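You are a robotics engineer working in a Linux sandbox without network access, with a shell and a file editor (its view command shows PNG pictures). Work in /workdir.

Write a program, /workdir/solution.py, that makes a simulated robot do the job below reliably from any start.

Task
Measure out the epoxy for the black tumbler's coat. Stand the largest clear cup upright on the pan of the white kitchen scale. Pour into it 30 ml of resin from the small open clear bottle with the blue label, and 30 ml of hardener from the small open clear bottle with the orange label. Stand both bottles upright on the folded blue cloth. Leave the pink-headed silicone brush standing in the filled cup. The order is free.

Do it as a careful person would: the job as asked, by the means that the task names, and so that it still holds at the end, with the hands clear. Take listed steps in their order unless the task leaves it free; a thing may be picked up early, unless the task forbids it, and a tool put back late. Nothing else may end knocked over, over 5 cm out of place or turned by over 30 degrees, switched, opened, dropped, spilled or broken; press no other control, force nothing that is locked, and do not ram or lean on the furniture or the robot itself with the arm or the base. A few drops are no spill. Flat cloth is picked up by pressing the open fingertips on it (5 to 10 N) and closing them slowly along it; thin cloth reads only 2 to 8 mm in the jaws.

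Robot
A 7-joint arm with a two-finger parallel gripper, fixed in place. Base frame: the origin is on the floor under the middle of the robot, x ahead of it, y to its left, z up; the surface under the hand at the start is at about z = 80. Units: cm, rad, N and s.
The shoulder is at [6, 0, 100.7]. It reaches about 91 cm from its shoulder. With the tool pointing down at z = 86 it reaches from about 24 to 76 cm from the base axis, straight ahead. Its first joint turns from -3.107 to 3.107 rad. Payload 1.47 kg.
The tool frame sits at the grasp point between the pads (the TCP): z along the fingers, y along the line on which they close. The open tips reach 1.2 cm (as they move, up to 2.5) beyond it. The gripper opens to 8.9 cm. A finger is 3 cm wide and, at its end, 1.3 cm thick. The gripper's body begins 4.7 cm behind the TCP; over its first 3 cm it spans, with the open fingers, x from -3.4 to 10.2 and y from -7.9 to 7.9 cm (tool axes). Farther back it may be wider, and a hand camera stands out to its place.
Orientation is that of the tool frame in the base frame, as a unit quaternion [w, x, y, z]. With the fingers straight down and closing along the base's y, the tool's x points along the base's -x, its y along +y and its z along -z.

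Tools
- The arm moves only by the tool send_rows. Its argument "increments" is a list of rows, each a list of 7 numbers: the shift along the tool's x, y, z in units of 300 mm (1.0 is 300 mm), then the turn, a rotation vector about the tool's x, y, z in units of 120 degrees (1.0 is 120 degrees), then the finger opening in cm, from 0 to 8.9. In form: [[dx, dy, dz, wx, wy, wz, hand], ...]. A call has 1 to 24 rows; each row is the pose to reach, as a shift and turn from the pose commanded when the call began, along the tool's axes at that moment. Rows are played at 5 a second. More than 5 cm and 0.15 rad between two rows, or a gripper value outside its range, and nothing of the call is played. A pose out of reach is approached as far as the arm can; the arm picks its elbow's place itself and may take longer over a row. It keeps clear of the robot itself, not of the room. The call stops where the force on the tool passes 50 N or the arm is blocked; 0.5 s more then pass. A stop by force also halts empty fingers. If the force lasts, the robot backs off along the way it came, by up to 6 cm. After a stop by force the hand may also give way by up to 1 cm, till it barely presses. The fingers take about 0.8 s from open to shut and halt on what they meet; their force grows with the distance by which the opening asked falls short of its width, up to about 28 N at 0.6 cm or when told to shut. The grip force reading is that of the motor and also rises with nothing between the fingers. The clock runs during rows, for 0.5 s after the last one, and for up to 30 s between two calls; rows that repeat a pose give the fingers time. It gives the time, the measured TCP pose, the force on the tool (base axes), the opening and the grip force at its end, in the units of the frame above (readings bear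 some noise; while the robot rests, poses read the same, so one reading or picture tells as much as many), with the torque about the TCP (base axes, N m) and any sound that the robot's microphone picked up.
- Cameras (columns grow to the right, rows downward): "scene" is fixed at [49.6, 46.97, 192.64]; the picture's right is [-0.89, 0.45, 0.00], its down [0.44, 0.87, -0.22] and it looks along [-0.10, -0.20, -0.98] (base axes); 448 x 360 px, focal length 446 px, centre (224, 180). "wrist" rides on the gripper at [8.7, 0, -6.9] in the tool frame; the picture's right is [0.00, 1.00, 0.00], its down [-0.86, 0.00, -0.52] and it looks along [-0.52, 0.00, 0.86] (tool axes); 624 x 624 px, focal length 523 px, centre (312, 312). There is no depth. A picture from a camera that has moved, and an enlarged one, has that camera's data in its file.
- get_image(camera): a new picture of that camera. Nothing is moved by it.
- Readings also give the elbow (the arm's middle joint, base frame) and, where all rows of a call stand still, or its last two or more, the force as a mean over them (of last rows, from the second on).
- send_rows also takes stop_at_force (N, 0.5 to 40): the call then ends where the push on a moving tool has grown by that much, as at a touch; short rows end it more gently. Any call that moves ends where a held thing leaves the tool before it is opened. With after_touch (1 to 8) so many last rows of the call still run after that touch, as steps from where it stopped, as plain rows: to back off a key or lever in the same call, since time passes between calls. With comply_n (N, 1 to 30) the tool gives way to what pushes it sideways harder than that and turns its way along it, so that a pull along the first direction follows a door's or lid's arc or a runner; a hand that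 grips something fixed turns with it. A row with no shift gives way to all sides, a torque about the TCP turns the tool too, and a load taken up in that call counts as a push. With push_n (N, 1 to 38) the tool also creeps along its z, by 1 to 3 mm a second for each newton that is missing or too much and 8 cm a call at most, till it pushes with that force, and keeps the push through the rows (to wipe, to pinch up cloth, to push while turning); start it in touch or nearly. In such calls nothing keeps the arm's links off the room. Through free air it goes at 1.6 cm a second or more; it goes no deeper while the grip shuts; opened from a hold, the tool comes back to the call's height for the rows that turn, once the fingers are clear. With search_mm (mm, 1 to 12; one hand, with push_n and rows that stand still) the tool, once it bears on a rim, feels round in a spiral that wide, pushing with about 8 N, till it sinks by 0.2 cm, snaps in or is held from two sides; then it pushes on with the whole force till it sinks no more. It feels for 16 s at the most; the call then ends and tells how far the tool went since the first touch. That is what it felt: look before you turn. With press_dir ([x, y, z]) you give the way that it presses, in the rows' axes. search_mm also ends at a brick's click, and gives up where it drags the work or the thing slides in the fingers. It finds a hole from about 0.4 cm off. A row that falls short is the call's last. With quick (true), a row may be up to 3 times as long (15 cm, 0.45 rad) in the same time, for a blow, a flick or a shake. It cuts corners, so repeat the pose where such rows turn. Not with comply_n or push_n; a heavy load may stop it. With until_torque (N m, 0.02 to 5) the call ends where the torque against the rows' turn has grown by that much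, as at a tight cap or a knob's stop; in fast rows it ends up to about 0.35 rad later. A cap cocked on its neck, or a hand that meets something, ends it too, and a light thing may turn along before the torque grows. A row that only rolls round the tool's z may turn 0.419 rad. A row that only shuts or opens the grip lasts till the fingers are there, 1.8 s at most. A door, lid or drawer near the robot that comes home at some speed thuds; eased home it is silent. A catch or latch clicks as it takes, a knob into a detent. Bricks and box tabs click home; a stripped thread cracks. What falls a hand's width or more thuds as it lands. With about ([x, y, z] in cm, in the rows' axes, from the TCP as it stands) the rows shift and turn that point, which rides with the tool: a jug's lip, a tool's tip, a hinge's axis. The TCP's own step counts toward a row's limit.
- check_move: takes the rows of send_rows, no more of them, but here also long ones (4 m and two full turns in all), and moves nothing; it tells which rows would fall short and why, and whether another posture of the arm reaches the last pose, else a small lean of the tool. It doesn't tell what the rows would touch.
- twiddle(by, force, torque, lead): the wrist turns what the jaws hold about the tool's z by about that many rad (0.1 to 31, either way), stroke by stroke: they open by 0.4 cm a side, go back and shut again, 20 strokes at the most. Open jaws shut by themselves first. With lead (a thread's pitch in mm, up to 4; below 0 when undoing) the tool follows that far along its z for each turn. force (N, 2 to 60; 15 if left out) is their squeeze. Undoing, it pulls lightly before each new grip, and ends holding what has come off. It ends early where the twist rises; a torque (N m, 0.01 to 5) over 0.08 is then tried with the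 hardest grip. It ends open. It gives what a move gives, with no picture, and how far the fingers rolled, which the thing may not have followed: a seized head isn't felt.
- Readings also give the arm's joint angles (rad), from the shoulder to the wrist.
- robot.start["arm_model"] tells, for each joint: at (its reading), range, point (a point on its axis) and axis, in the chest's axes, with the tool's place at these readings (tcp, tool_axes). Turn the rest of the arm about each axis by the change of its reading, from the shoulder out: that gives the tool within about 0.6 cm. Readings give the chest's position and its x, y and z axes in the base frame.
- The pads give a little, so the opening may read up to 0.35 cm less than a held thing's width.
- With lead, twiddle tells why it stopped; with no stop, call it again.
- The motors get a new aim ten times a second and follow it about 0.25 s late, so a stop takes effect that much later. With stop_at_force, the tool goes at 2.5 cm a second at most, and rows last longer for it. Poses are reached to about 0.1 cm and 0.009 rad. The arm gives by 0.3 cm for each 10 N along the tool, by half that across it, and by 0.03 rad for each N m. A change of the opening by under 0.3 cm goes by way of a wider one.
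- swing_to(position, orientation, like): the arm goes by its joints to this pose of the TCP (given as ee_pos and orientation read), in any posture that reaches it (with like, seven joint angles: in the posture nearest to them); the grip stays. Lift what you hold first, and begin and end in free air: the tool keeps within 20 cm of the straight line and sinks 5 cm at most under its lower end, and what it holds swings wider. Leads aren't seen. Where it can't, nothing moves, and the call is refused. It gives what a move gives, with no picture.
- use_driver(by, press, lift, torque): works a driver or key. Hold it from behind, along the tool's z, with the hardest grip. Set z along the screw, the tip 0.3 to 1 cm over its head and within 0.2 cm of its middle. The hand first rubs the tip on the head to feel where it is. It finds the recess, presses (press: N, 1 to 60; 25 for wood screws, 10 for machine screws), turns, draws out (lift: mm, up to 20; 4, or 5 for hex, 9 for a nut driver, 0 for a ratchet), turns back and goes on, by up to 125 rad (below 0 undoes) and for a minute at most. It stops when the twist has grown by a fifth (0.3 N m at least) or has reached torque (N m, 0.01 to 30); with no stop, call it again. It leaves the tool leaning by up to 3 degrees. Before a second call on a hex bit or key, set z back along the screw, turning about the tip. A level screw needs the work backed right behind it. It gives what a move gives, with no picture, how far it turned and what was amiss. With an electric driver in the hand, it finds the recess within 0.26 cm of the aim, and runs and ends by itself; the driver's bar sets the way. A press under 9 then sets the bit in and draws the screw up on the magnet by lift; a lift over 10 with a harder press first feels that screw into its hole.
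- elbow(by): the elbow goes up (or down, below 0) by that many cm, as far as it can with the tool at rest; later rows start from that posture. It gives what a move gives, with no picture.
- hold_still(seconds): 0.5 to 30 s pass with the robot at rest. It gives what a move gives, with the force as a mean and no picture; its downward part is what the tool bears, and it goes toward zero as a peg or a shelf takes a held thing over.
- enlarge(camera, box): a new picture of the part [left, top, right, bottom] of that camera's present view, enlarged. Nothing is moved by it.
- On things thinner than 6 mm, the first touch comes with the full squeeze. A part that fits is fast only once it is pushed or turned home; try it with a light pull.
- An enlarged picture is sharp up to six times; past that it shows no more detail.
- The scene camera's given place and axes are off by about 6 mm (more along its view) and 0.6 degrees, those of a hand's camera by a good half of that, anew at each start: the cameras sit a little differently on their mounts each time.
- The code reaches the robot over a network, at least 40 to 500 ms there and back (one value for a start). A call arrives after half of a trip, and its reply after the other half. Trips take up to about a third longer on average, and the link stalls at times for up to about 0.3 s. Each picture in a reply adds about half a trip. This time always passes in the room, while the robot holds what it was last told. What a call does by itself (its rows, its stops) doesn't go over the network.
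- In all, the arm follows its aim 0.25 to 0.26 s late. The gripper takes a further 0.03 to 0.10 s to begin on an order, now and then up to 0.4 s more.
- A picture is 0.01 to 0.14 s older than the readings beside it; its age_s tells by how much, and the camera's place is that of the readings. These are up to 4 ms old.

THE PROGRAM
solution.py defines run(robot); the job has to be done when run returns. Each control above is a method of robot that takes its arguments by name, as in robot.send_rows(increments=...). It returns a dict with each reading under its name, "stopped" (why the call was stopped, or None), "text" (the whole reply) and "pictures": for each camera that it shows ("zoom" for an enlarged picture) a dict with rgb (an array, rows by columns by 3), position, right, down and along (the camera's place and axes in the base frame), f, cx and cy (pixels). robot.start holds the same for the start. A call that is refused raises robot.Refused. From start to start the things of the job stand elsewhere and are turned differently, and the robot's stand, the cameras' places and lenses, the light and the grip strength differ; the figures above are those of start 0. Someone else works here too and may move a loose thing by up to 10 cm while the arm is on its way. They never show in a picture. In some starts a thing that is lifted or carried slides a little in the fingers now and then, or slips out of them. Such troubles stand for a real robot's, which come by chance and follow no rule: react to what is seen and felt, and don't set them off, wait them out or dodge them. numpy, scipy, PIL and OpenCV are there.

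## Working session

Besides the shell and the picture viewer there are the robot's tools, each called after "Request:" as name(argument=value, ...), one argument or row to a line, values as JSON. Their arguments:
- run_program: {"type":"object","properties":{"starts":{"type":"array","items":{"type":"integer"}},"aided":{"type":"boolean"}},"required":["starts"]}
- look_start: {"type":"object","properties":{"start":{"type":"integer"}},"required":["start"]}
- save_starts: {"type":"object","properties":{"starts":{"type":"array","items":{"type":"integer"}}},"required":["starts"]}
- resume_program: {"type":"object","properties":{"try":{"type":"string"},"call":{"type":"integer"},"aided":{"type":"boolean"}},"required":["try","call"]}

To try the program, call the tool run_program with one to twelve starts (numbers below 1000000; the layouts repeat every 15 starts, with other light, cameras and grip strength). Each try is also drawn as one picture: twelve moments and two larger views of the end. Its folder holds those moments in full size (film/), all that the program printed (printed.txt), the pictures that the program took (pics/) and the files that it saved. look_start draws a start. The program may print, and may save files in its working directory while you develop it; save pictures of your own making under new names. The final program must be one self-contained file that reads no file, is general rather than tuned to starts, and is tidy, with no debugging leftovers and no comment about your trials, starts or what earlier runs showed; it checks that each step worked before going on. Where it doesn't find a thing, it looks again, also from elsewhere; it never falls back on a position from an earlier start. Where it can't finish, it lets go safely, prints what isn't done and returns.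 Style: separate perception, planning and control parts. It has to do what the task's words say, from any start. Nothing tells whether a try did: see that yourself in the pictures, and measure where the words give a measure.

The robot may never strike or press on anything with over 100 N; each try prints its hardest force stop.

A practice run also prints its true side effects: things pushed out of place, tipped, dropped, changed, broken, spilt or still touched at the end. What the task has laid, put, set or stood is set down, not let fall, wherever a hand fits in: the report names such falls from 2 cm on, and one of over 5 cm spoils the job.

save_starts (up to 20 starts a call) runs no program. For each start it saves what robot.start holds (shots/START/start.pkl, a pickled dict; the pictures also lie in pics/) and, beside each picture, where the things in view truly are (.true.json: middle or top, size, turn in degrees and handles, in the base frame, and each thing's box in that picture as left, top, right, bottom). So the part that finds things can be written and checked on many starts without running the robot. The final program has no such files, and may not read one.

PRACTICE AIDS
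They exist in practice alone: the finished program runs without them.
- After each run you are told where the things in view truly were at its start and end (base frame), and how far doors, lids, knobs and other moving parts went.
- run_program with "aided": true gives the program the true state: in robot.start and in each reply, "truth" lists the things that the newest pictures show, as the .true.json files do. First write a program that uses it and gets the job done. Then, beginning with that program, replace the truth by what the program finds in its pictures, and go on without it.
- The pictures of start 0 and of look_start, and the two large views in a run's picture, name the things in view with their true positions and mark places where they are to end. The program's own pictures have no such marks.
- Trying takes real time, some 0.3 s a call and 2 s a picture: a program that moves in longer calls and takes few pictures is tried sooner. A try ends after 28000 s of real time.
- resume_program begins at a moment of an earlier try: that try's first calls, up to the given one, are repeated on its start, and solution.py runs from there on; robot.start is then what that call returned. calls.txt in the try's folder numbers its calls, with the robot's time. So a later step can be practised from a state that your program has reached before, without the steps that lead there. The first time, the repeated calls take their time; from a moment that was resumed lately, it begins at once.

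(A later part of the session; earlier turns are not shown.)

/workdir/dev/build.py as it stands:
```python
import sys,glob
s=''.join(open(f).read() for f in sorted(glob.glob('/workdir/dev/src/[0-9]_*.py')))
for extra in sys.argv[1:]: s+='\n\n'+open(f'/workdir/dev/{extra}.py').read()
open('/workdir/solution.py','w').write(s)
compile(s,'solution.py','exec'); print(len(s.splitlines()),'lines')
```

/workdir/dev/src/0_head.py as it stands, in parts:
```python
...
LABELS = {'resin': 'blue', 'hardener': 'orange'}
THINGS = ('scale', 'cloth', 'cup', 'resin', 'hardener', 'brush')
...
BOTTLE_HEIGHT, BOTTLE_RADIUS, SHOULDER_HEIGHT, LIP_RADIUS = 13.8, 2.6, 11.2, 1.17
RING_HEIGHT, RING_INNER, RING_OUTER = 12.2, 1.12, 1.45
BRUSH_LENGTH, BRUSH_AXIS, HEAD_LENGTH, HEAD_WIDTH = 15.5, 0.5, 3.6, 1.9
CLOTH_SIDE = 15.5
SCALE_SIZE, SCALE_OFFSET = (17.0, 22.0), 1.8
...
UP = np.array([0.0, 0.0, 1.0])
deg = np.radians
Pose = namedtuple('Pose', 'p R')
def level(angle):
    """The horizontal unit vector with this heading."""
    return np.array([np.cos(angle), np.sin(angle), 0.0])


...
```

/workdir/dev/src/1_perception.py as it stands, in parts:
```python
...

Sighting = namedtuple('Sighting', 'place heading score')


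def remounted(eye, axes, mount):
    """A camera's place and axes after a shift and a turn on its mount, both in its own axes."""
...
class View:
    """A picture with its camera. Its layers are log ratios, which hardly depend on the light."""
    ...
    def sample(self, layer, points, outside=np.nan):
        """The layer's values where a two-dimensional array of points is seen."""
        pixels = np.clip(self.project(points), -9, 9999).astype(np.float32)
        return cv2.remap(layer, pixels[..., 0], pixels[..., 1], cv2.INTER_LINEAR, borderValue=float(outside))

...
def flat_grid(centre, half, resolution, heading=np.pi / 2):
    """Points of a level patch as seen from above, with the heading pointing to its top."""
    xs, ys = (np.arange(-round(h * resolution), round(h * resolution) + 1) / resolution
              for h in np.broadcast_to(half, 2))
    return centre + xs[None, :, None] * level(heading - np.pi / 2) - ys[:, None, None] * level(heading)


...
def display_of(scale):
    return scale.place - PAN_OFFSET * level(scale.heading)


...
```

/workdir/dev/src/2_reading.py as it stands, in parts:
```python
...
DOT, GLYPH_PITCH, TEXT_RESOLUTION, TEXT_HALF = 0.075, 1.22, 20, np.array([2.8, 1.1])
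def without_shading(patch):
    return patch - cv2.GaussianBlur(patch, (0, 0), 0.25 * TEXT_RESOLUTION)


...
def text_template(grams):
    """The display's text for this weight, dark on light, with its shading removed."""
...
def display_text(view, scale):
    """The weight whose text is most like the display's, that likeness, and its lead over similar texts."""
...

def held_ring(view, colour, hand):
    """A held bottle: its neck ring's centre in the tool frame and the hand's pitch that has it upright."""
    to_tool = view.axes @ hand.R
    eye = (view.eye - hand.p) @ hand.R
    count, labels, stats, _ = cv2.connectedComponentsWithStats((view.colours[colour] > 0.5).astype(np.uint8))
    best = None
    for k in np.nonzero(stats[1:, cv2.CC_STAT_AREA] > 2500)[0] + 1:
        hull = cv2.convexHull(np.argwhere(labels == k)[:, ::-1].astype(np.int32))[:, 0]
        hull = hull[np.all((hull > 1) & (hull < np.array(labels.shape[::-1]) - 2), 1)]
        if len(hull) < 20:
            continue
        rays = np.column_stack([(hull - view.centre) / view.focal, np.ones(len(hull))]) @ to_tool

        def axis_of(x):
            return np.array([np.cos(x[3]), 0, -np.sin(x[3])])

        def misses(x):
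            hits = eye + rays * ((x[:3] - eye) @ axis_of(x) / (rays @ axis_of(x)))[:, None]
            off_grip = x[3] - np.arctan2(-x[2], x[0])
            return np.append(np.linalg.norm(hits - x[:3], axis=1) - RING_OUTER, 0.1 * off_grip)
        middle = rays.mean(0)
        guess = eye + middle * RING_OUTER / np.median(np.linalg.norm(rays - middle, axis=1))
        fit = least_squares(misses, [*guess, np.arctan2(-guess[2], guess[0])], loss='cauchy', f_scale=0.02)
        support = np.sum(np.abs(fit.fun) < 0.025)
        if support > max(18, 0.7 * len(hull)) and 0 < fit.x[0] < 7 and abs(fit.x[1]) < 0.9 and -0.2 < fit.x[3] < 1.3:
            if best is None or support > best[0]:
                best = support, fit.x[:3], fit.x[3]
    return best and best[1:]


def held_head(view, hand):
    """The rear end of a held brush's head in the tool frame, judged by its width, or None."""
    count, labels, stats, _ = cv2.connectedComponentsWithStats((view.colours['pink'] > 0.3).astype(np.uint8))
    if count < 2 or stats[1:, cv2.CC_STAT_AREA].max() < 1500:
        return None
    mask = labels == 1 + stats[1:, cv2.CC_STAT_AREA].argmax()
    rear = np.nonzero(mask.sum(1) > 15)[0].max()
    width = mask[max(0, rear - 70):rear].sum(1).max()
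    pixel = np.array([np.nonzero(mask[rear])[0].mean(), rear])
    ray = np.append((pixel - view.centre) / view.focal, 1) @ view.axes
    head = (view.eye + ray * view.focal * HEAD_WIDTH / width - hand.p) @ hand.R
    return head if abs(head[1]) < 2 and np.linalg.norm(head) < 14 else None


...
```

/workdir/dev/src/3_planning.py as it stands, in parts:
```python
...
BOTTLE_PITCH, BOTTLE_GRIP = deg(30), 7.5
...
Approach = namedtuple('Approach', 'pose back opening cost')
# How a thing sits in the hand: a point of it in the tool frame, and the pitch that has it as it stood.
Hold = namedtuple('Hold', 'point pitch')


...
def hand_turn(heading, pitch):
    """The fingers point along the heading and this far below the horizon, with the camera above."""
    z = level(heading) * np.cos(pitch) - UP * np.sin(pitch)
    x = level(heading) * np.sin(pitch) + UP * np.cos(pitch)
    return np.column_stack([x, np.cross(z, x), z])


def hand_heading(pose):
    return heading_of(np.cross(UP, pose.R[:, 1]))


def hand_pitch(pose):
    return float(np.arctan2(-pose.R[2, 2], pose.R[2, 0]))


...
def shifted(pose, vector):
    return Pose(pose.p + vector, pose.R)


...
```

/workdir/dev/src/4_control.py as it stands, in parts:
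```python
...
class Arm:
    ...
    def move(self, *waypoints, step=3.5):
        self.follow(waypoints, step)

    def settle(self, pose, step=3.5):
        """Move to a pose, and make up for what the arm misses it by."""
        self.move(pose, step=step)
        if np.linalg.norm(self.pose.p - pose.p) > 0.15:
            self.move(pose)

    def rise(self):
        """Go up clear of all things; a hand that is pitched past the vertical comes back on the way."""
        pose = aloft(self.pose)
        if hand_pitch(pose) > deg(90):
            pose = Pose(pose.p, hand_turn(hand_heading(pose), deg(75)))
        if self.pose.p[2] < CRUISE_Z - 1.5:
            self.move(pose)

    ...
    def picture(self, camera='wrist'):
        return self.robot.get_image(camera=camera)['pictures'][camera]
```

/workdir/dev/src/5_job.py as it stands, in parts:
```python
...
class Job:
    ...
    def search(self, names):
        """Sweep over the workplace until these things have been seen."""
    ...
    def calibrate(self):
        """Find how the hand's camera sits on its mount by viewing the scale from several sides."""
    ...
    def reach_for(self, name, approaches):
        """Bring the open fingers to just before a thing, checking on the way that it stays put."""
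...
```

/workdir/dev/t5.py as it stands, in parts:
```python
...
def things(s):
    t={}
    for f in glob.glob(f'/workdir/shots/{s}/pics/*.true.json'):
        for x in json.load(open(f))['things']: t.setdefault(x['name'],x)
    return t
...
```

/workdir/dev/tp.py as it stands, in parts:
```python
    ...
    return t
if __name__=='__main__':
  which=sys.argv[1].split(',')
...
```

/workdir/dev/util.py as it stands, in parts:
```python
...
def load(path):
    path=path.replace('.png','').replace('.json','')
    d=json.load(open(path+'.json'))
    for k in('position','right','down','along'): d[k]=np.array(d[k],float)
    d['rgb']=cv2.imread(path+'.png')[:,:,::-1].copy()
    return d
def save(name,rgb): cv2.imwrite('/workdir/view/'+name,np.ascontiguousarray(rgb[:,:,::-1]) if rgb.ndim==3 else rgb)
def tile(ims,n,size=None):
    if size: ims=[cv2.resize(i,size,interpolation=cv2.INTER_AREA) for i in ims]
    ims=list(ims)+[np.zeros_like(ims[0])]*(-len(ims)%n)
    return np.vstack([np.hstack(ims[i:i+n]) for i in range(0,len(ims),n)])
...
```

View /workdir/view/a.png

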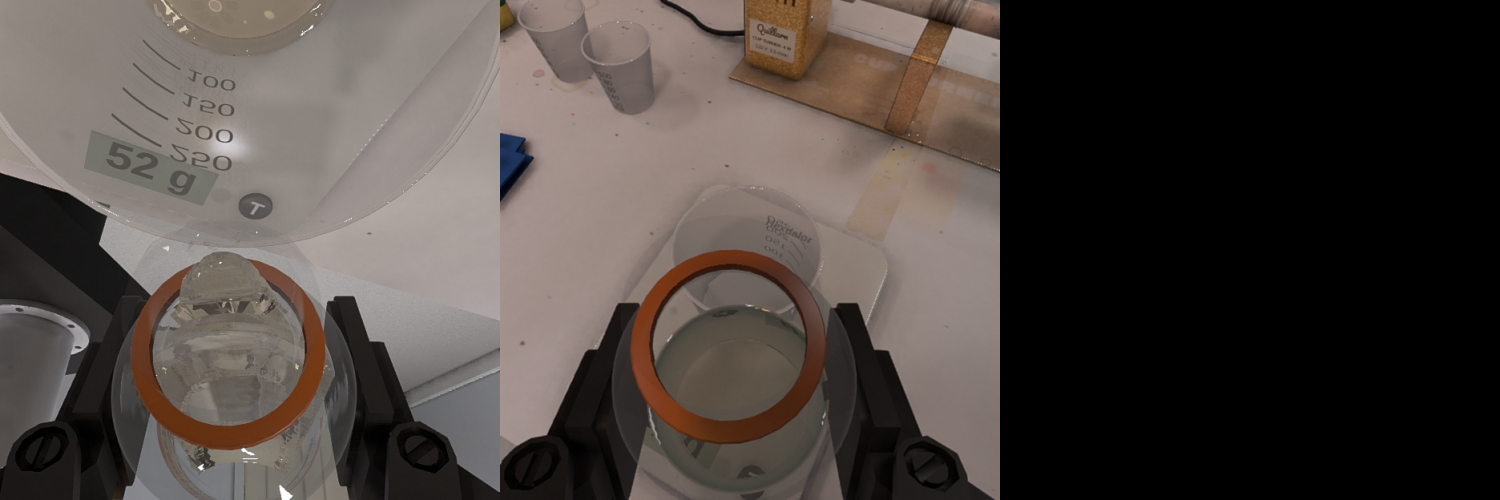

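```bash
cd /workdir; grep -E "saw.*scale|weigh" runs/013_start36/log.txt | tail -12 | cut -c1-170; python3 - <<'E'
import sys; sys.path.insert(0,'dev')
from tp import *
exec(open('/workdir/dev/src/2_reading.py').read())
m=np.array([0.4,0.05,-0.15,*deg([-0.52,-0.11,-0.05])])
ims=[]
for f in ('dev/data/016/165_wrist.png','dev/data/015/173_wrist.png'):
    p=load(f); v=View(p,m); sc=Sighting(np.array([43.1,29.0,81.8]),deg(45),1)
    print(display_text(v,sc))
    grid = flat_grid(display_of(sc), TEXT_HALF + 0.8, TEXT_RESOLUTION, sc.heading)
    patch = without_shading(cv2.GaussianBlur(v.sample(v.grey, grid, 0), (0, 0), 0.6)); lim=np.percentile(np.abs(patch),96); patch=np.clip(patch,-lim,lim)
    print([(g,round(cv2.matchTemplate(patch,text_template(g),cv2.TM_CCOEFF_NORMED).max(),2)) for g in (44,51,52,53,54,69)])
E
cat dev/data/016/165_wrist.json | cut -c1-600; ls dev/data/016
```

```text
    saw cup [43.17 29.24 81.8 ] s=0.81 err=0.10 | scale [43.04 28.94 81.8 ] s=0.92 err=0.06  2.1s
> weigh
< weigh 14
    saw cup [43.16 29.23 81.8 ] s=0.81 err=0.09 | scale [43.12 28.9  81.8 ] s=0.92 err=0.12  2.1s
> weigh
< weigh 44
    saw cup [43.15 29.25 81.8 ] s=0.78 err=0.07 | scale [43.1  28.92 81.8 ] s=0.92 err=0.11  1.4s
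> weigh
< weigh 74
    saw cup [43.14 29.23 81.8 ] s=0.78 err=0.05 | scale [43.02 28.94 81.8 ] s=0.93 err=0.04  2.4s
    saw cup [43.16 29.24 81.8 ] s=0.78 err=0.07 | scale [43.13 28.92 81.8 ] s=0.93 err=0.13  2.4s
    saw cup [43.16 29.24 81.8 ] s=0.78 err=0.07 | scale [43.11 28.92 81.8 ] s=0.94 err=0.12  2.2s
(52, 0.9260295629501343, np.float32(0.8852591))
[(44, np.float32(0.39)), (51, np.float32(0.78)), (52, np.float32(0.93)), (53, np.float32(0.85)), (54, np.float32(0.66)), (69, np.float32(0.74))]
(69, 0.9223182201385498, np.float32(0.94623005))
[(44, np.float32(0.46)), (51, np.float32(0.63)), (52, np.float32(0.73)), (53, np.float32(0.79)), (54, np.float32(0.61)), (69, np.float32(0.92))]
{"position": [44.41, 32.53, 97.09], "right": [0.9392, -0.3435, -0.0041], "down": [-0.2127, -0.5909, 0.7782], "along": [-0.2697, -0.7299, -0.6281], "f": 522.9, "cx": 312.0, "cy": 312.0, "age_s": 0.029}
165_wrist.json
165_wrist.png
```

```bash
cd /workdir; python3 - <<'E'
import json,glob
t={}
for f in glob.glob('shots/0/pics/*.true.json'):
    d=json.load(open(f))
    for x in d['things']: t.setdefault(x['name'],x)
print(d.keys())
for n in ('large mixing cup','big cup','fast resin bottle'): print(t.get(n))
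E
ls dev dev/data view | tr '\n' ' '; cat runs/009_start0/printed.txt | tail -15 | cut -c1-200
```

```text
dict_keys(['time_s', 'things'])
{'name': 'large mixing cup', 'centre': [67.7, 19.2, 84.5], 'size': [8.4, 8.2, 9.0], 'yaw': -126.0, 'tilt': 0, 'foot_top_z': [80.0, 89.0], 'box': [207, 383, 291, 493]}
{'name': 'big cup', 'top': [67.7, 19.2, 80.4], 'size': [4.7, 4.7], 'yaw': -126.0}
{'name': 'fast resin bottle', 'centre': [27.9, 40.7, 86.9], 'size': [5.2, 5.2, 13.8], 'yaw': -146.0, 'tilt': 0, 'foot_top_z': [80.0, 93.8], 'box': [474, 0, 607, 66]}
dev: build.py data e1.py e2.py e3.py e4.py e5.py e6.py e7.py exp1.py inks.pkl kin.py lib0.py log.py nopour.py sheet.py src t1.py t2.py t3.py t4.py t5.py to.py tp.py ts.py util.py  dev/data: 014 015 016 017  view: a.png scenes0.png scenes1.png w.png chest axes: [[1.0, 0.0, -0.0001], [0.0, 1.0, 0.0], [0.0001, 0.0, 1.0]]
ERR 0.6594694837519035 0.005247230761950388 time_s: 297.6
ee_pos: [63.76, 29.38, 88.87]
orientation: [-0.309, 0.678, 0.538, 0.394]
wrist_force: [-0.6, 0.3, 0.1]
ft_torque: [-0.01, 0.0, 0.02]
opening: 5.12
grip_force: 26.8
joint angles: [0.339, 0.518, -0.105, 1.836, 1.517, 0.916, -2.196]
elbow: [24.1, 5.85, 123.52]
joints allow a turn about the tool's z of: [5.236, -0.873]
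chest position: [0.01, -0.01, 100.7]
chest axes: [[1.0, 0.0, 0.0], [0.0, 1.0, 0.0], [0.0, 0.0, 1.0]]
STOPPED stopped in row 6: the force on the tool changed by as much as was asked; the commanded pose now lies on the row's line, as far along as the tool got
look t 312.4 p [37.24, 35.73, 89.6] err [ 0.01 -0.17  0.1 ] open 8.85 gf 0.1 F [-0.9, -0.7, 0.3] q [-0.726, -0.546, 2.016, 2.461, -1.515, 0.916, 2.74]  
```

```bash
cd /workdir; cat > dev/exp2.py <<'E'
import pickle
def run(robot):
    job=Job(robot); arm=job.arm; job.search(THINGS); job.calibrate(); out=[]
    for name in LABELS:
        ap=job.reach_for(name,partial(bottle_grasps,scale=job.world.things['scale']))
        b=job.world.things[name].place; h=hand_heading(ap.pose); arm.order=8.0
        for pitch,up,fw in ((30,0,0),(25,0,0),(20,0.5,0),(30,0.7,0),(35,1.0,-0.3),(40,0,0),(45,0.5,0),(30,0,-0.5),(30,0,0.4)):
            arm.settle(Pose(b+(BOTTLE_GRIP+up)*UP+fw*level(h),hand_turn(h,deg(pitch))),1.5)
            out.append((name,arm.picture(),tuple(arm.pose),job.world.mount,b))
        arm.move(shifted(ap.pose,ap.back)); arm.rise()
    pickle.dump(out,open('rings.pkl','wb'))
E
python3 dev/build.py exp2
```

```text
1316 lines
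```

Request:
run_program(
  starts=[41,42,43,44],
)

```text
start 41: the program ran to its end; ended at 104 s after 91 calls; force stops 0; side effects: none; picture: runs/018_start41/film.png
truly, at the start (base frame, cm): large mixing cup middle [62.8, 33.5, 84.5], turned -160.0 degrees; kitchen scale pan top [46.5, 39.5, 81.8], turned -45.0 degrees; fast resin bottle middle [23.7, 43.8, 86.9], turned 38.0 degrees; folded cleaning cloth middle [20.9, 63.1, 81.0], turned -147.0 degrees; fast hardener bottle middle [58.4, 19.5, 86.9], turned -36.0 degrees; silicone brush middle [64.1, 6.2, 80.5], turned -45.0 degrees; big cup top [62.8, 33.5, 80.4], turned -160.0 degrees; kitchen scale tare button middle [43.1, 28.2, 81.9], slid to -0.0 (shut 0.0, open 0.2); kitchen scale middle [45.2, 38.2, 80.9], turned -45.0 degrees
truly, at the end (base frame, cm): large mixing cup middle [62.8, 33.5, 84.5], turned -160.0 degrees; kitchen scale pan top [46.5, 39.5, 81.8], turned -45.0 degrees; fast resin bottle middle [23.7, 43.8, 86.9], turned 38.0 degrees; folded cleaning cloth middle [20.9, 63.1, 81.0], turned -147.0 degrees; fast hardener bottle middle [58.4, 19.5, 86.9], turned -36.0 degrees; silicone brush middle [64.1, 6.2, 80.5], turned -45.0 degrees; big cup top [62.8, 33.5, 80.4], turned -160.0 degrees; kitchen scale tare button middle [43.1, 28.2, 81.9], slid to -0.0 (shut 0.0, open 0.2); kitchen scale middle [45.2, 38.2, 80.9], turned -45.0 degrees; black tumbler middle [82.4, 44.9, 89.5], turned 135.0 degrees
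truly, parts that move: kitchen scale tare button slides from 0 (shut) to 2 (open) mm: -0 at the start, -0 to -0 on the way, -0 at the end; turner switch turns from -12 (shut) to 12 (open) degrees: -12 at the start, -12 to -12 on the way, -12 at the end; drive socket turns from 0 (shut) to 360 (open) degrees: 0 at the start, 0 to 0 on the way, 0 at the end

start 42: the program ran to its end; ended at 121 s after 98 calls; force stops 0; side effects: none; picture: runs/018_start42/film.png
truly, at the start (base frame, cm): large mixing cup middle [47.9, 24.3, 84.5], turned 130.0 degrees; kitchen scale pan top [35.9, 35.9, 81.8], turned -45.0 degrees; fast resin bottle middle [18.7, 41.2, 86.9], turned -176.0 degrees; folded cleaning cloth middle [8.1, 57.1, 81.0], turned -61.0 degrees; fast hardener bottle middle [50.0, 9.8, 86.9], turned 143.0 degrees; silicone brush middle [53.5, 2.7, 80.5], turned -45.0 degrees; big cup top [47.9, 24.3, 80.4], turned 130.0 degrees; kitchen scale middle [34.6, 34.7, 80.9], turned -45.0 degrees; kitchen scale tare button middle [32.4, 24.7, 81.9], slid to -0.0 (shut 0.0, open 0.2); mixing cup middle [31.4, 62.6, 83.3], turned -48.0 degrees
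truly, at the end (base frame, cm): large mixing cup middle [47.9, 24.3, 84.5], turned 130.0 degrees; kitchen scale pan top [35.9, 35.9, 81.8], turned -45.0 degrees; fast resin bottle middle [18.7, 41.2, 86.9], turned -176.0 degrees; folded cleaning cloth middle [8.1, 57.1, 81.0], turned -61.0 degrees; fast hardener bottle middle [50.0, 9.8, 86.9], turned 143.0 degrees; silicone brush middle [53.5, 2.7, 80.5], turned -45.0 degrees; big cup top [47.9, 24.3, 80.4], turned 130.0 degrees; kitchen scale middle [34.6, 34.7, 80.9], turned -45.0 degrees; white ink bottle middle [82.1, 12.0, 84.3], turned -41.0 degrees
truly, parts that move: kitchen scale tare button slides from 0 (shut) to 2 (open) mm: -0 at the start, -0 to -0 on the way, -0 at the end; turner switch turns from -12 (shut) to 12 (open) degrees: -12 at the start, -12 to -12 on the way, -12 at the end; drive socket turns from 0 (shut) to 360 (open) degrees: 0 at the start, 0 to 0 on the way, 0 at the end

start 43: the program ran to its end; ended at 115 s after 100 calls; force stops 0; side effects: none; picture: runs/018_start43/film.png
truly, at the start (base frame, cm): large mixing cup middle [58.5, 23.4, 84.5], turned 149.0 degrees; kitchen scale pan top [43.0, 28.9, 81.8], turned -45.0 degrees; fast resin bottle middle [35.8, 46.1, 86.9], turned -7.0 degrees; folded cleaning cloth middle [15.6, 49.4, 81.0], turned -136.0 degrees; fast hardener bottle middle [50.4, 4.1, 86.9], turned -4.0 degrees; silicone brush middle [60.6, -4.4, 80.5], turned -45.0 degrees; big cup top [58.5, 23.4, 80.4], turned 149.0 degrees; kitchen scale middle [41.7, 27.6, 80.9], turned -45.0 degrees; kitchen scale tare button middle [39.5, 17.6, 81.9], slid to -0.0 (shut 0.0, open 0.2); turner switch middle [56.2, 56.8, 94.1],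 turned to -12.0 degrees (shut -12.0, open 12.0); drive socket middle [59.9, 53.3, 89.6], turned to 0.0 degrees (shut 0.0, open 360.0); turner arm middle [71.0, 42.1, 89.6], turned 135.0 degrees; mixing cup middle [38.5, 55.5, 83.3], turned -48.0 degrees; cup turner middle [64.7, 48.3, 86.9], turned -45.0 degrees; black tumbler middle [78.9, 34.3, 89.5], turned 135.0 degrees
truly, at the end (base frame, cm): large mixing cup middle [58.5, 23.4, 84.5], turned 149.0 degrees; kitchen scale pan top [43.0, 28.9, 81.8], turned -45.0 degrees; fast resin bottle middle [35.8, 46.1, 86.9], turned -7.0 degrees; folded cleaning cloth middle [15.6, 49.4, 81.0], turned -136.0 degrees; fast hardener bottle middle [50.4, 4.1, 86.9], turned -4.0 degrees; silicone brush middle [60.6, -4.4, 80.5], turned -45.0 degrees; big cup top [58.5, 23.4, 80.4], turned 149.0 degrees; kitchen scale tare button middle [39.5, 17.6, 81.9], slid to -0.0 (shut 0.0, open 0.2); kitchen scale middle [41.7, 27.6, 80.9], turned -45.0 degrees
truly, parts that move: kitchen scale tare button slides from 0 (shut) to 2 (open) mm: -0 at the start, -0 to -0 on the way, -0 at the end; turner switch turns from -12 (shut) to 12 (open) degrees: -12 at the start, -12 to -12 on the way, -12 at the end; drive socket turns from 0 (shut) to 360 (open) degrees: 0 at the start, 0 to 0 on the way, 0 at the end

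start 44: the program ran to its end; ended at 121 s after 92 calls; force stops 0; side effects: none; picture: runs/018_start44/film.png
truly, at the start (base frame, cm): large mixing cup middle [61.0, 25.3, 84.5], turned -171.0 degrees; kitchen scale pan top [39.4, 39.5, 81.8], turned -45.0 degrees; fast resin bottle middle [25.3, 46.8, 86.9], turned 177.0 degrees; folded cleaning cloth middle [11.4, 62.1, 81.0], turned -14.0 degrees; fast hardener bottle middle [49.9, 17.3, 86.9], turned -97.0 degrees; silicone brush middle [57.1, 6.2, 80.5], turned -45.0 degrees; big cup top [61.0, 25.3, 80.4], turned -171.0 degrees
truly, at the end (base frame, cm): large mixing cup middle [61.0, 25.3, 84.5], turned -171.0 degrees; kitchen scale pan top [39.4, 39.5, 81.8], turned -45.0 degrees; fast resin bottle middle [25.3, 46.8, 86.9], turned 177.0 degrees; folded cleaning cloth middle [11.4, 62.1, 81.0], turned -14.0 degrees; fast hardener bottle middle [49.9, 17.3, 86.9], turned -97.0 degrees; silicone brush middle [57.1, 6.2, 80.5], turned -45.0 degrees; big cup top [61.0, 25.3, 80.4], turned -171.0 degrees; kitchen scale tare button middle [36.0, 28.2, 81.9], slid to -0.0 (shut 0.0, open 0.2); kitchen scale middle [38.2, 38.2, 80.9], turned -45.0 degrees; ink bottle cap middle [85.6, 15.5, 87.3], turned -41.0 degrees; white ink bottle middle [85.6, 15.5, 84.3], turned -41.0 degrees
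truly, parts that move: turner switch turns from -12 (shut) to 12 (open) degrees: -12 at the start, -12 to -12 on the way, -12 at the end; drive socket turns from 0 (shut) to 360 (open) degrees: 0 at the start, 0 to 0 on the way, 0 at the end; kitchen scale tare button slides from 0 (shut) to 2 (open) mm: -0 at the start, -0 to -0 on the way, -0 at the end
```

```bash
cd /workdir; for s in 41 42 43 44; do cp runs/018_start$s/rings.pkl dev/data/rings$s.pkl; done; ls -la dev/data/*.pkl | cut -c20-; python3 - <<'E'
import sys; sys.path.insert(0,'dev')
from tp import *
ims=[]
for s in (41,44):
    d=pickle.load(open(f'dev/data/rings{s}.pkl','rb'))
    for k in (0,2,6,9,15):
        ims.append(np.asarray(d[k][1]['rgb'],np.uint8)[200:624,100:524])
save('a.png',tile(ims,5,(330,330)))
E
```

```text
agent 21036233 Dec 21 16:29 dev/data/rings41.pkl
agent 21036233 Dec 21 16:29 dev/data/rings42.pkl
agent 21036233 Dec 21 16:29 dev/data/rings43.pkl
agent 21036233 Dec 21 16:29 dev/data/rings44.pkl
```

View /workdir/view/a.png

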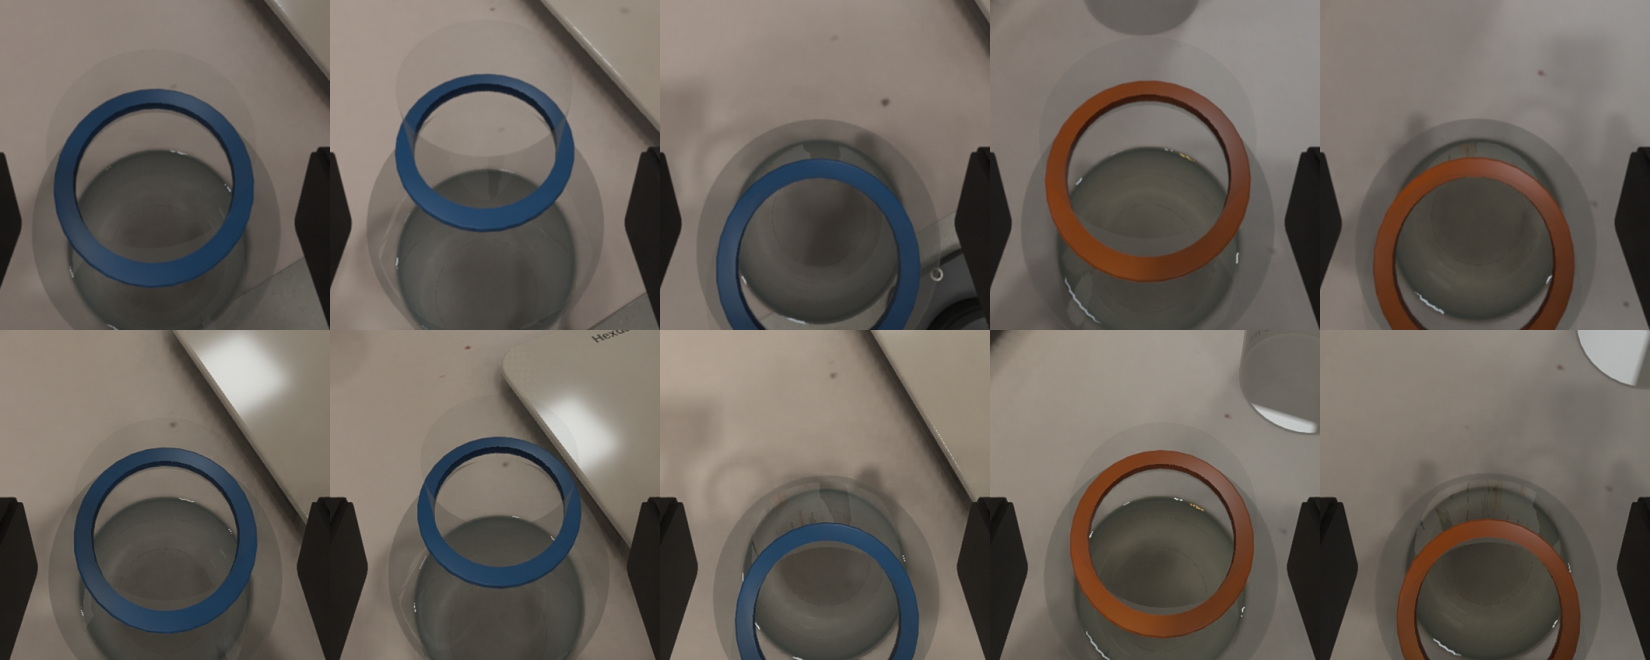

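```bash
cd /workdir; cat > dev/tr.py <<'E'
import sys; sys.path.insert(0,'dev')
from tp import *
exec(open('/workdir/dev/src/2_reading.py').read()+open('/workdir/dev/src/3_planning.py').read())
D=[]
for s in (41,42,43,44):
    for name,pic,hand,m,b in pickle.load(open(f'dev/data/rings{s}.pkl','rb')):
        v=View(pic,m); hand=Pose(*hand); D.append((s,name,v,hand,(b+RING_HEIGHT*UP-hand.p)@hand.R,hand_pitch(hand)))
def edge(v,c,hand,thr=0.45):
    mask=(cv2.GaussianBlur(v.colours[c],(0,0),1)>thr).astype(np.uint8)
    n,l,st,_=cv2.connectedComponentsWithStats(mask); k=1+st[1:,4].argmax()
    e=np.vstack(cv2.findContours((l==k).astype(np.uint8),cv2.RETR_LIST,cv2.CHAIN_APPROX_NONE)[0])[::3,0]
    e=e[np.all((e>1)&(e<622),1)]
    return (v.eye-hand.p)@hand.R,np.column_stack([(e-v.centre)/v.focal,np.ones(len(e))])@v.axes@hand.R
def sdf(x,eye,rays,c):
    ax=np.array([np.cos(x[3]),0,-np.sin(x[3])])
    def r(h):
        o=x[:3]+h*ax; return np.linalg.norm(eye+rays*((o-eye)@ax/(rays@ax))[:,None]-o,axis=1)
    return np.maximum(np.minimum(r(c[2]),r(c[3]))-c[0],c[1]-np.maximum(r(c[4]),r(c[5])))
if __name__=='__main__':
    E=[edge(v,LABELS[n],h) for s,n,v,h,p,a in D]
    c=np.array([1.45,1.12,0,-0.1,0.2,-0.1]); X=[np.array([*d[4],d[5]]) for d in D]
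    for it in range(12):
        X=[np.append(least_squares(lambda y:sdf(np.append(y,x[3]),*e,c),x[:3],loss='cauchy',f_scale=0.02).x,x[3]) for x,e in zip(X,E)]
        off=np.mean([(x[:3]-d[4])@[np.cos(x[3]),0,-np.sin(x[3])] for x,d in zip(X,D)])
        c=least_squares(lambda c:np.concatenate([sdf(x,*e,c) for x,e in zip(X,E)]),c,loss='cauchy',f_scale=0.02).x
    print(c.round(3).tolist(),off)
    for d,e,x in zip(D,E,X):
        f=least_squares(lambda y:sdf(y,*e,c),[*d[4],deg(30)],loss='cauchy',f_scale=0.02)
        print(f'{np.degrees(f.x[3]-d[5]):+.1f}/{np.mean(abs(f.fun)<0.025):.2f}',end=' ')
        if D.index(d)%9==8 if False else False: pass
        d is D[-1] or None
        if [id(q) for q in D].index(id(d))%9==8: print(d[0],d[1],f.x[:3]-d[4])
E
sed -i '/if D.index/d; /d is D\[-1\]/d' dev/tr.py; time python3 dev/tr.py
```

```text
[1.449, 1.178, -0.017, -0.025, 0.137, -0.105] 0.1633376154051978
-0.5/1.00 +0.1/0.96 +0.8/0.90 -0.2/1.00 +0.0/0.98 -1.9/0.98 -14.5/1.00 -0.2/0.99 -1.0/0.97 41 resin [ 0.13 -0.02 -0.05]
-0.6/0.90 +0.3/0.83 +1.0/0.86 -0.4/0.92 -1.2/0.94 +0.1/0.96 -0.6/0.95 -0.4/0.87 -1.0/0.92 41 hardener [ 0.14 -0.   -0.07]
-0.6/0.99 +0.1/0.96 +0.5/0.90 -0.7/1.00 -0.7/0.97 -1.0/1.00 -0.1/1.00 -0.3/0.98 -1.1/1.00 42 resin [ 0.14 -0.02 -0.1 ]
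-0.8/0.90 +0.0/0.82 +0.5/0.84 -0.5/0.91 -0.5/0.94 +1.7/0.96 -0.4/0.94 -0.7/0.86 -1.0/0.93 42 hardener [ 0.15  0.   -0.08]
-0.9/0.99 -0.1/0.97 +0.3/0.91 -0.6/1.00 -1.0/1.00 -1.2/1.00 +0.1/0.97 -0.6/0.99 -1.2/1.00 43 resin [ 0.19 -0.03 -0.15]
-0.8/0.89 -0.6/0.83 +0.3/0.77 -0.5/0.89 +0.8/0.91 -14.0/0.96 +0.6/0.94 -0.6/0.89 -1.1/0.89 43 hardener [ 0.2  -0.   -0.11]
-0.9/1.00 -0.4/0.99 +0.1/0.94 -0.6/1.00 -0.3/1.00 -3.5/1.00 +0.3/0.99 -0.6/1.00 -1.4/0.95 44 resin [ 0.16 -0.02 -0.02]
-0.8/0.91 -0.4/0.83 +0.4/0.84 -0.6/0.91 -0.8/0.94 +2.2/0.96 -0.6/0.93 -0.8/0.89 -1.2/0.92 44 hardener [ 0.15  0.02 -0.08]
real	0m23.354s
user	0m26.071s
sys	0m1.521s
```

```bash
cd /workdir; cat > dev/ed.py <<'E'
def sub(p,old,new,cnt=1):
    s=open(p).read(); assert s.count(old)>=1,(p,old); open(p,'w').write(s.replace(old,new,cnt))
def between(p,a,b,new):
    s=open(p).read(); i=s.index(a); j=s.index(b,i) if b else len(s); open(p,'w').write(s[:i]+new+s[j:])
H,P,R,PL,C,J=[f'/workdir/dev/src/{n}.py' for n in '0_head 1_perception 2_reading 3_planning 4_control 5_job'.split()]
E
python3 - <<'E'
import sys; sys.path.insert(0,'dev')
from ed import *
sub(H,"RING_HEIGHT, RING_INNER, RING_OUTER = 12.2, 1.12, 1.45\n","RING_HEIGHT, RING_INNER, RING_OUTER = 12.2, 1.12, 1.45\nRING_EDGES = (0.14, 0.06, 0.30)  # over RING_HEIGHT: the outer edge, and the two ends of the hole\n")
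between(R,'def held_ring(','def held_head','''def ring_misses(x, eye, rays):
    """How far rays pass from the outline of a neck ring, given as centre, pitch and blur of its edges."""
    axis = np.array([np.cos(x[3]), 0, -np.sin(x[3])])
    centres = x[:3] + np.outer(RING_EDGES, axis)
    outer, bottom, top = (np.linalg.norm(eye + rays * ((centre - eye) @ axis / (rays @ axis))[:, None] - centre, axis=1)
                          for centre in centres)
    return np.maximum(outer - RING_OUTER, LIP_RADIUS - np.maximum(bottom, top)) - x[4]


def held_bottle(view, colour, hand):
    """How a bottle sits in the hand, or None. Its neck ring is a cone, so the ring's hole shifts as it tilts."""
    eye = (view.eye - hand.p) @ hand.R
    mask = (cv2.GaussianBlur(view.colours[colour], (0, 0), 1) > 0.45).astype(np.uint8)
    _, labels, stats, _ = cv2.connectedComponentsWithStats(mask)
    fits = []
    for k in np.nonzero(stats[1:, cv2.CC_STAT_AREA] > 3500)[0] + 1:
        outlines = cv2.findContours((labels == k).astype(np.uint8), cv2.RETR_LIST, cv2.CHAIN_APPROX_NONE)[0]
        pixels = np.vstack(outlines)[::4, 0]
        pixels = pixels[np.all((pixels > 1) & (pixels < np.array(labels.shape[::-1]) - 2), 1)]
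        if len(pixels) < 120:
            continue
        rays = np.column_stack([(pixels - view.centre) / view.focal, np.ones(len(pixels))]) @ view.axes @ hand.R
        middle = rays.mean(0)
        guess = eye + middle * RING_OUTER / np.percentile(np.linalg.norm(rays - middle, axis=1), 75)
        for pitch in deg([20, 35, 50]):
            fit = least_squares(ring_misses, [*guess, pitch, 0], loss='cauchy', f_scale=0.02, args=(eye, rays))
            if np.mean(np.abs(fit.fun) < 0.025) > 0.65 and 0 < fit.x[0] < 7 and abs(fit.x[1]) < 0.9:
                fits.append(fit)
    best = min(fits, key=lambda fit: fit.cost / len(fit.fun), default=None)
    return best and Hold(best.x[:3] * [1, 0, 1], best.x[3])


''')
sub(PL,"""# How a thing sits in the hand: a point of it in the tool frame, and the pitch that has it as it stood.
Hold = namedtuple('Hold', 'point pitch')
""","")
sub(P,"Sighting = namedtuple('Sighting', 'place heading score')\n","""Sighting = namedtuple('Sighting', 'place heading score')
# How a thing sits in the hand: a point of it in the tool frame, and the hand's pitch that has it as it stood.
Hold = namedtuple('Hold', 'point pitch')
""")
E
python3 - <<'E'
import sys; sys.path.insert(0,'/workdir/dev')
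from tr import *
t0=time.time()
for k,(s,n,v,h,p,a) in enumerate(D):
    r=held_bottle(v,LABELS[n],h); print(r and f'{np.degrees(r.pitch-a):+.1f}/{np.linalg.norm(r.point-p*[1,0,1]):.2f}',end=' ' if k%9<8 else '\n')
print(time.time()-t0)
def hand_of(v):
    A=np.array([[0,1,0],[-0.857,0,-0.515],[-0.515,0,0.857]]); R=v.axes.T@A
    return Pose(v.eye-R@np.array([8.7,0,-6.9]),R)
for f in sorted(glob.glob('dev/data/01*/*wrist.png')):
    m=np.array([0.4,0.05,-0.15,*deg([-0.52,-0.11,-0.05])]) if f[9:12] in('015','016') else np.array([0.29,-0.03,0.17,*deg([-0.2,0.05,-0.12])])
    p=load(f); r=held_bottle(View(p,m),'orange',hand_of(View(p))); print(f,r and (r.point,np.degrees(r.pitch)))
E
```

```text
-0.6/0.00 +0.1/0.03 +0.3/0.06 -0.4/0.03 -0.3/0.03 +1.5/0.06 -0.8/0.10 -0.1/0.04 -1.1/0.01
-0.5/0.02 +0.5/0.06 -119.7/6.37 -0.7/0.02 +19.0/0.03 +0.3/0.03 None -0.4/0.04 -1.0/0.01
-0.9/0.04 +0.0/0.05 +0.5/0.07 -1.0/0.03 -0.9/0.02 None +0.1/0.08 -0.5/0.04 -1.3/0.04
-0.8/0.05 -0.1/0.09 +0.5/0.06 -0.7/0.05 -0.7/0.04 None -0.1/0.04 -0.9/0.05 -1.2/0.03
-0.4/0.08 +0.4/0.10 +0.6/0.11 -0.4/0.10 -0.8/0.09 -1.3/0.07 None -0.1/0.10 -0.8/0.09
-0.2/0.07 -0.2/0.11 +0.7/0.12 -0.1/0.10 +1.1/0.08 +3.2/0.09 +0.1/0.08 -0.3/0.08 -0.4/0.07
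-0.8/0.03 -0.4/0.01 +0.1/0.05 -0.5/0.04 -0.7/0.07 -3.0/0.10 -23.3/0.18 -0.3/0.02 -1.4/0.06
-0.8/0.01 -0.5/0.06 +0.5/0.06 -0.7/0.02 -0.5/0.05 +1.6/0.09 -180.8/0.33 -0.9/0.02 -1.3/0.03
8.385035514831543
dev/data/014/201_wrist.png None
dev/data/015/172_wrist.png (array([ 4.15,  0.  , -2.36]), np.float64(29.027136638761434))
dev/data/015/173_wrist.png (array([ 4.15,  0.  , -2.36]), np.float64(28.910317062554267))
dev/data/016/165_wrist.png (array([ 4.12,  0.  , -2.35]), np.float64(29.162883640869243))
dev/data/017/192_wrist.png (array([ 4.16, -0.  , -1.98]), np.float64(32.438095500856754))
```

```bash
cd /workdir; python3 - <<'E'
import sys; sys.path.insert(0,'dev')
from ed import *
between(R,'def ring_misses(','def held_head','''def fit_ring(eye, rays):
    """Centre and pitch of the neck ring whose outline the rays graze, and the share of them that do."""
    def misses(x, pitch):
        axis = np.array([np.cos(pitch), 0, -np.sin(pitch)])
        outer, bottom, top = (np.linalg.norm(eye - edge + rays * ((edge - eye) @ axis / (rays @ axis))[:, None], axis=1)
                              for edge in x[:3] + np.outer(RING_EDGES, axis))
        return np.maximum(outer - RING_OUTER, LIP_RADIUS - np.maximum(bottom, top))
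    middle = rays.mean(0)
    guess = eye + middle * RING_OUTER / np.percentile(np.linalg.norm(rays - middle, axis=1), 75)
    rough = {pitch: least_squares(misses, guess, loss='soft_l1', f_scale=0.03, args=(pitch,))
             for pitch in deg(np.arange(10, 56, 5))}
    pitch = min(rough, key=lambda each: rough[each].cost)
    fit = least_squares(lambda x: misses(x, x[3]) - x[4], [*rough[pitch].x, pitch, 0], loss='cauchy', f_scale=0.02)
    return fit.x[:3], fit.x[3], np.mean(np.abs(fit.fun) < 0.025)


def held_bottle(view, colour, hand):
    """How a bottle sits in the hand, or None. Its neck ring is a cone, so the ring's hole shifts as it tilts."""
    mask = (cv2.GaussianBlur(view.colours[colour], (0, 0), 1) > 0.45).astype(np.uint8)
    _, labels, stats, _ = cv2.connectedComponentsWithStats(mask)
    for k in np.nonzero(stats[1:, cv2.CC_STAT_AREA] > 3500)[0] + 1:
        outlines = cv2.findContours((labels == k).astype(np.uint8), cv2.RETR_LIST, cv2.CHAIN_APPROX_NONE)[0]
        pixels = np.vstack(outlines)[::4, 0]
        pixels = pixels[np.all((pixels > 1) & (pixels < np.array(labels.shape[::-1]) - 2), 1)]
        if len(pixels) > 120:
            rays = np.column_stack([(pixels - view.centre) / view.focal, np.ones(len(pixels))]) @ view.axes
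            centre, pitch, share = fit_ring((view.eye - hand.p) @ hand.R, rays @ hand.R)
            if share > 0.7 and 0 < centre[0] < 7 and abs(centre[1]) < 0.9 and 0 < pitch < deg(60):
                return Hold(centre * [1, 0, 1], pitch)
    return None


''')
E
cat > dev/tr2.py <<'E'
import sys; sys.path.insert(0,'/workdir/dev')
from tr import *
t0=time.time()
for k,(s,n,v,h,p,a) in enumerate(D):
    r=held_bottle(v,LABELS[n],h); print(r and f'{np.degrees(r.pitch-a):+.1f}/{np.linalg.norm(r.point-p*[1,0,1]):.2f}',end=' ' if k%9<8 else '\n')
print(time.time()-t0)
def hand_of(v):
    A=np.array([[0,1,0],[-0.857,0,-0.515],[-0.515,0,0.857]]); R=v.axes.T@A
    return Pose(v.eye-R@np.array([8.7,0,-6.9]),R)
for f in sorted(glob.glob('dev/data/01*/*wrist.png')):
    m=np.array([0.4,0.05,-0.15,*deg([-0.52,-0.11,-0.05])]) if f[9:12] in('015','016') else np.array([0.29,-0.03,0.17,*deg([-0.2,0.05,-0.12])])
    p=load(f); r=held_bottle(View(p,m),'orange',hand_of(View(p))); print(f,r and (r.point,np.degrees(r.pitch)))
E
python3 dev/tr2.py
```

```text
-0.6/0.00 +0.1/0.03 +0.3/0.06 -0.4/0.03 -0.6/0.03 +1.5/0.06 -0.8/0.10 -0.1/0.04 -1.1/0.01
-0.5/0.02 +0.5/0.06 +1.4/0.06 -0.7/0.02 -1.5/0.03 +0.3/0.03 +2.1/0.13 -0.4/0.04 -1.0/0.01
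-0.9/0.04 +0.0/0.05 +0.5/0.07 -1.0/0.03 -0.9/0.02 -1.5/0.05 +0.1/0.08 -0.5/0.04 -1.3/0.04
-0.8/0.05 -0.1/0.09 +0.5/0.06 -0.7/0.05 -0.7/0.04 +8.9/0.14 -0.1/0.04 -0.9/0.05 -1.2/0.03
-0.4/0.08 +0.4/0.10 +0.6/0.11 -0.4/0.10 -0.8/0.09 -1.3/0.07 +0.2/0.11 -0.1/0.10 -0.8/0.09
-0.2/0.07 -0.2/0.11 +0.7/0.12 -0.1/0.10 +1.1/0.08 +3.2/0.09 +0.1/0.08 -0.3/0.08 -0.4/0.07
-0.8/0.03 -0.4/0.01 +0.1/0.05 -0.5/0.04 -0.7/0.07 -3.0/0.10 +0.3/0.13 -0.3/0.02 -1.4/0.06
-0.8/0.01 -0.5/0.06 +0.5/0.06 -0.7/0.02 +10.7/0.03 +1.6/0.09 -0.8/0.09 -0.9/0.02 -1.3/0.03
11.589312553405762
dev/data/014/201_wrist.png (array([ 4.16, -0.  , -1.98]), np.float64(31.299695583072147))
dev/data/015/172_wrist.png (array([ 4.15,  0.  , -2.36]), np.float64(29.0271653181353))
dev/data/015/173_wrist.png (array([ 4.15,  0.  , -2.36]), np.float64(28.910307845226434))
dev/data/016/165_wrist.png (array([ 4.12,  0.  , -2.35]), np.float64(29.162872695851785))
dev/data/017/192_wrist.png (array([ 4.16, -0.  , -1.98]), np.float64(32.43809380384293))
```

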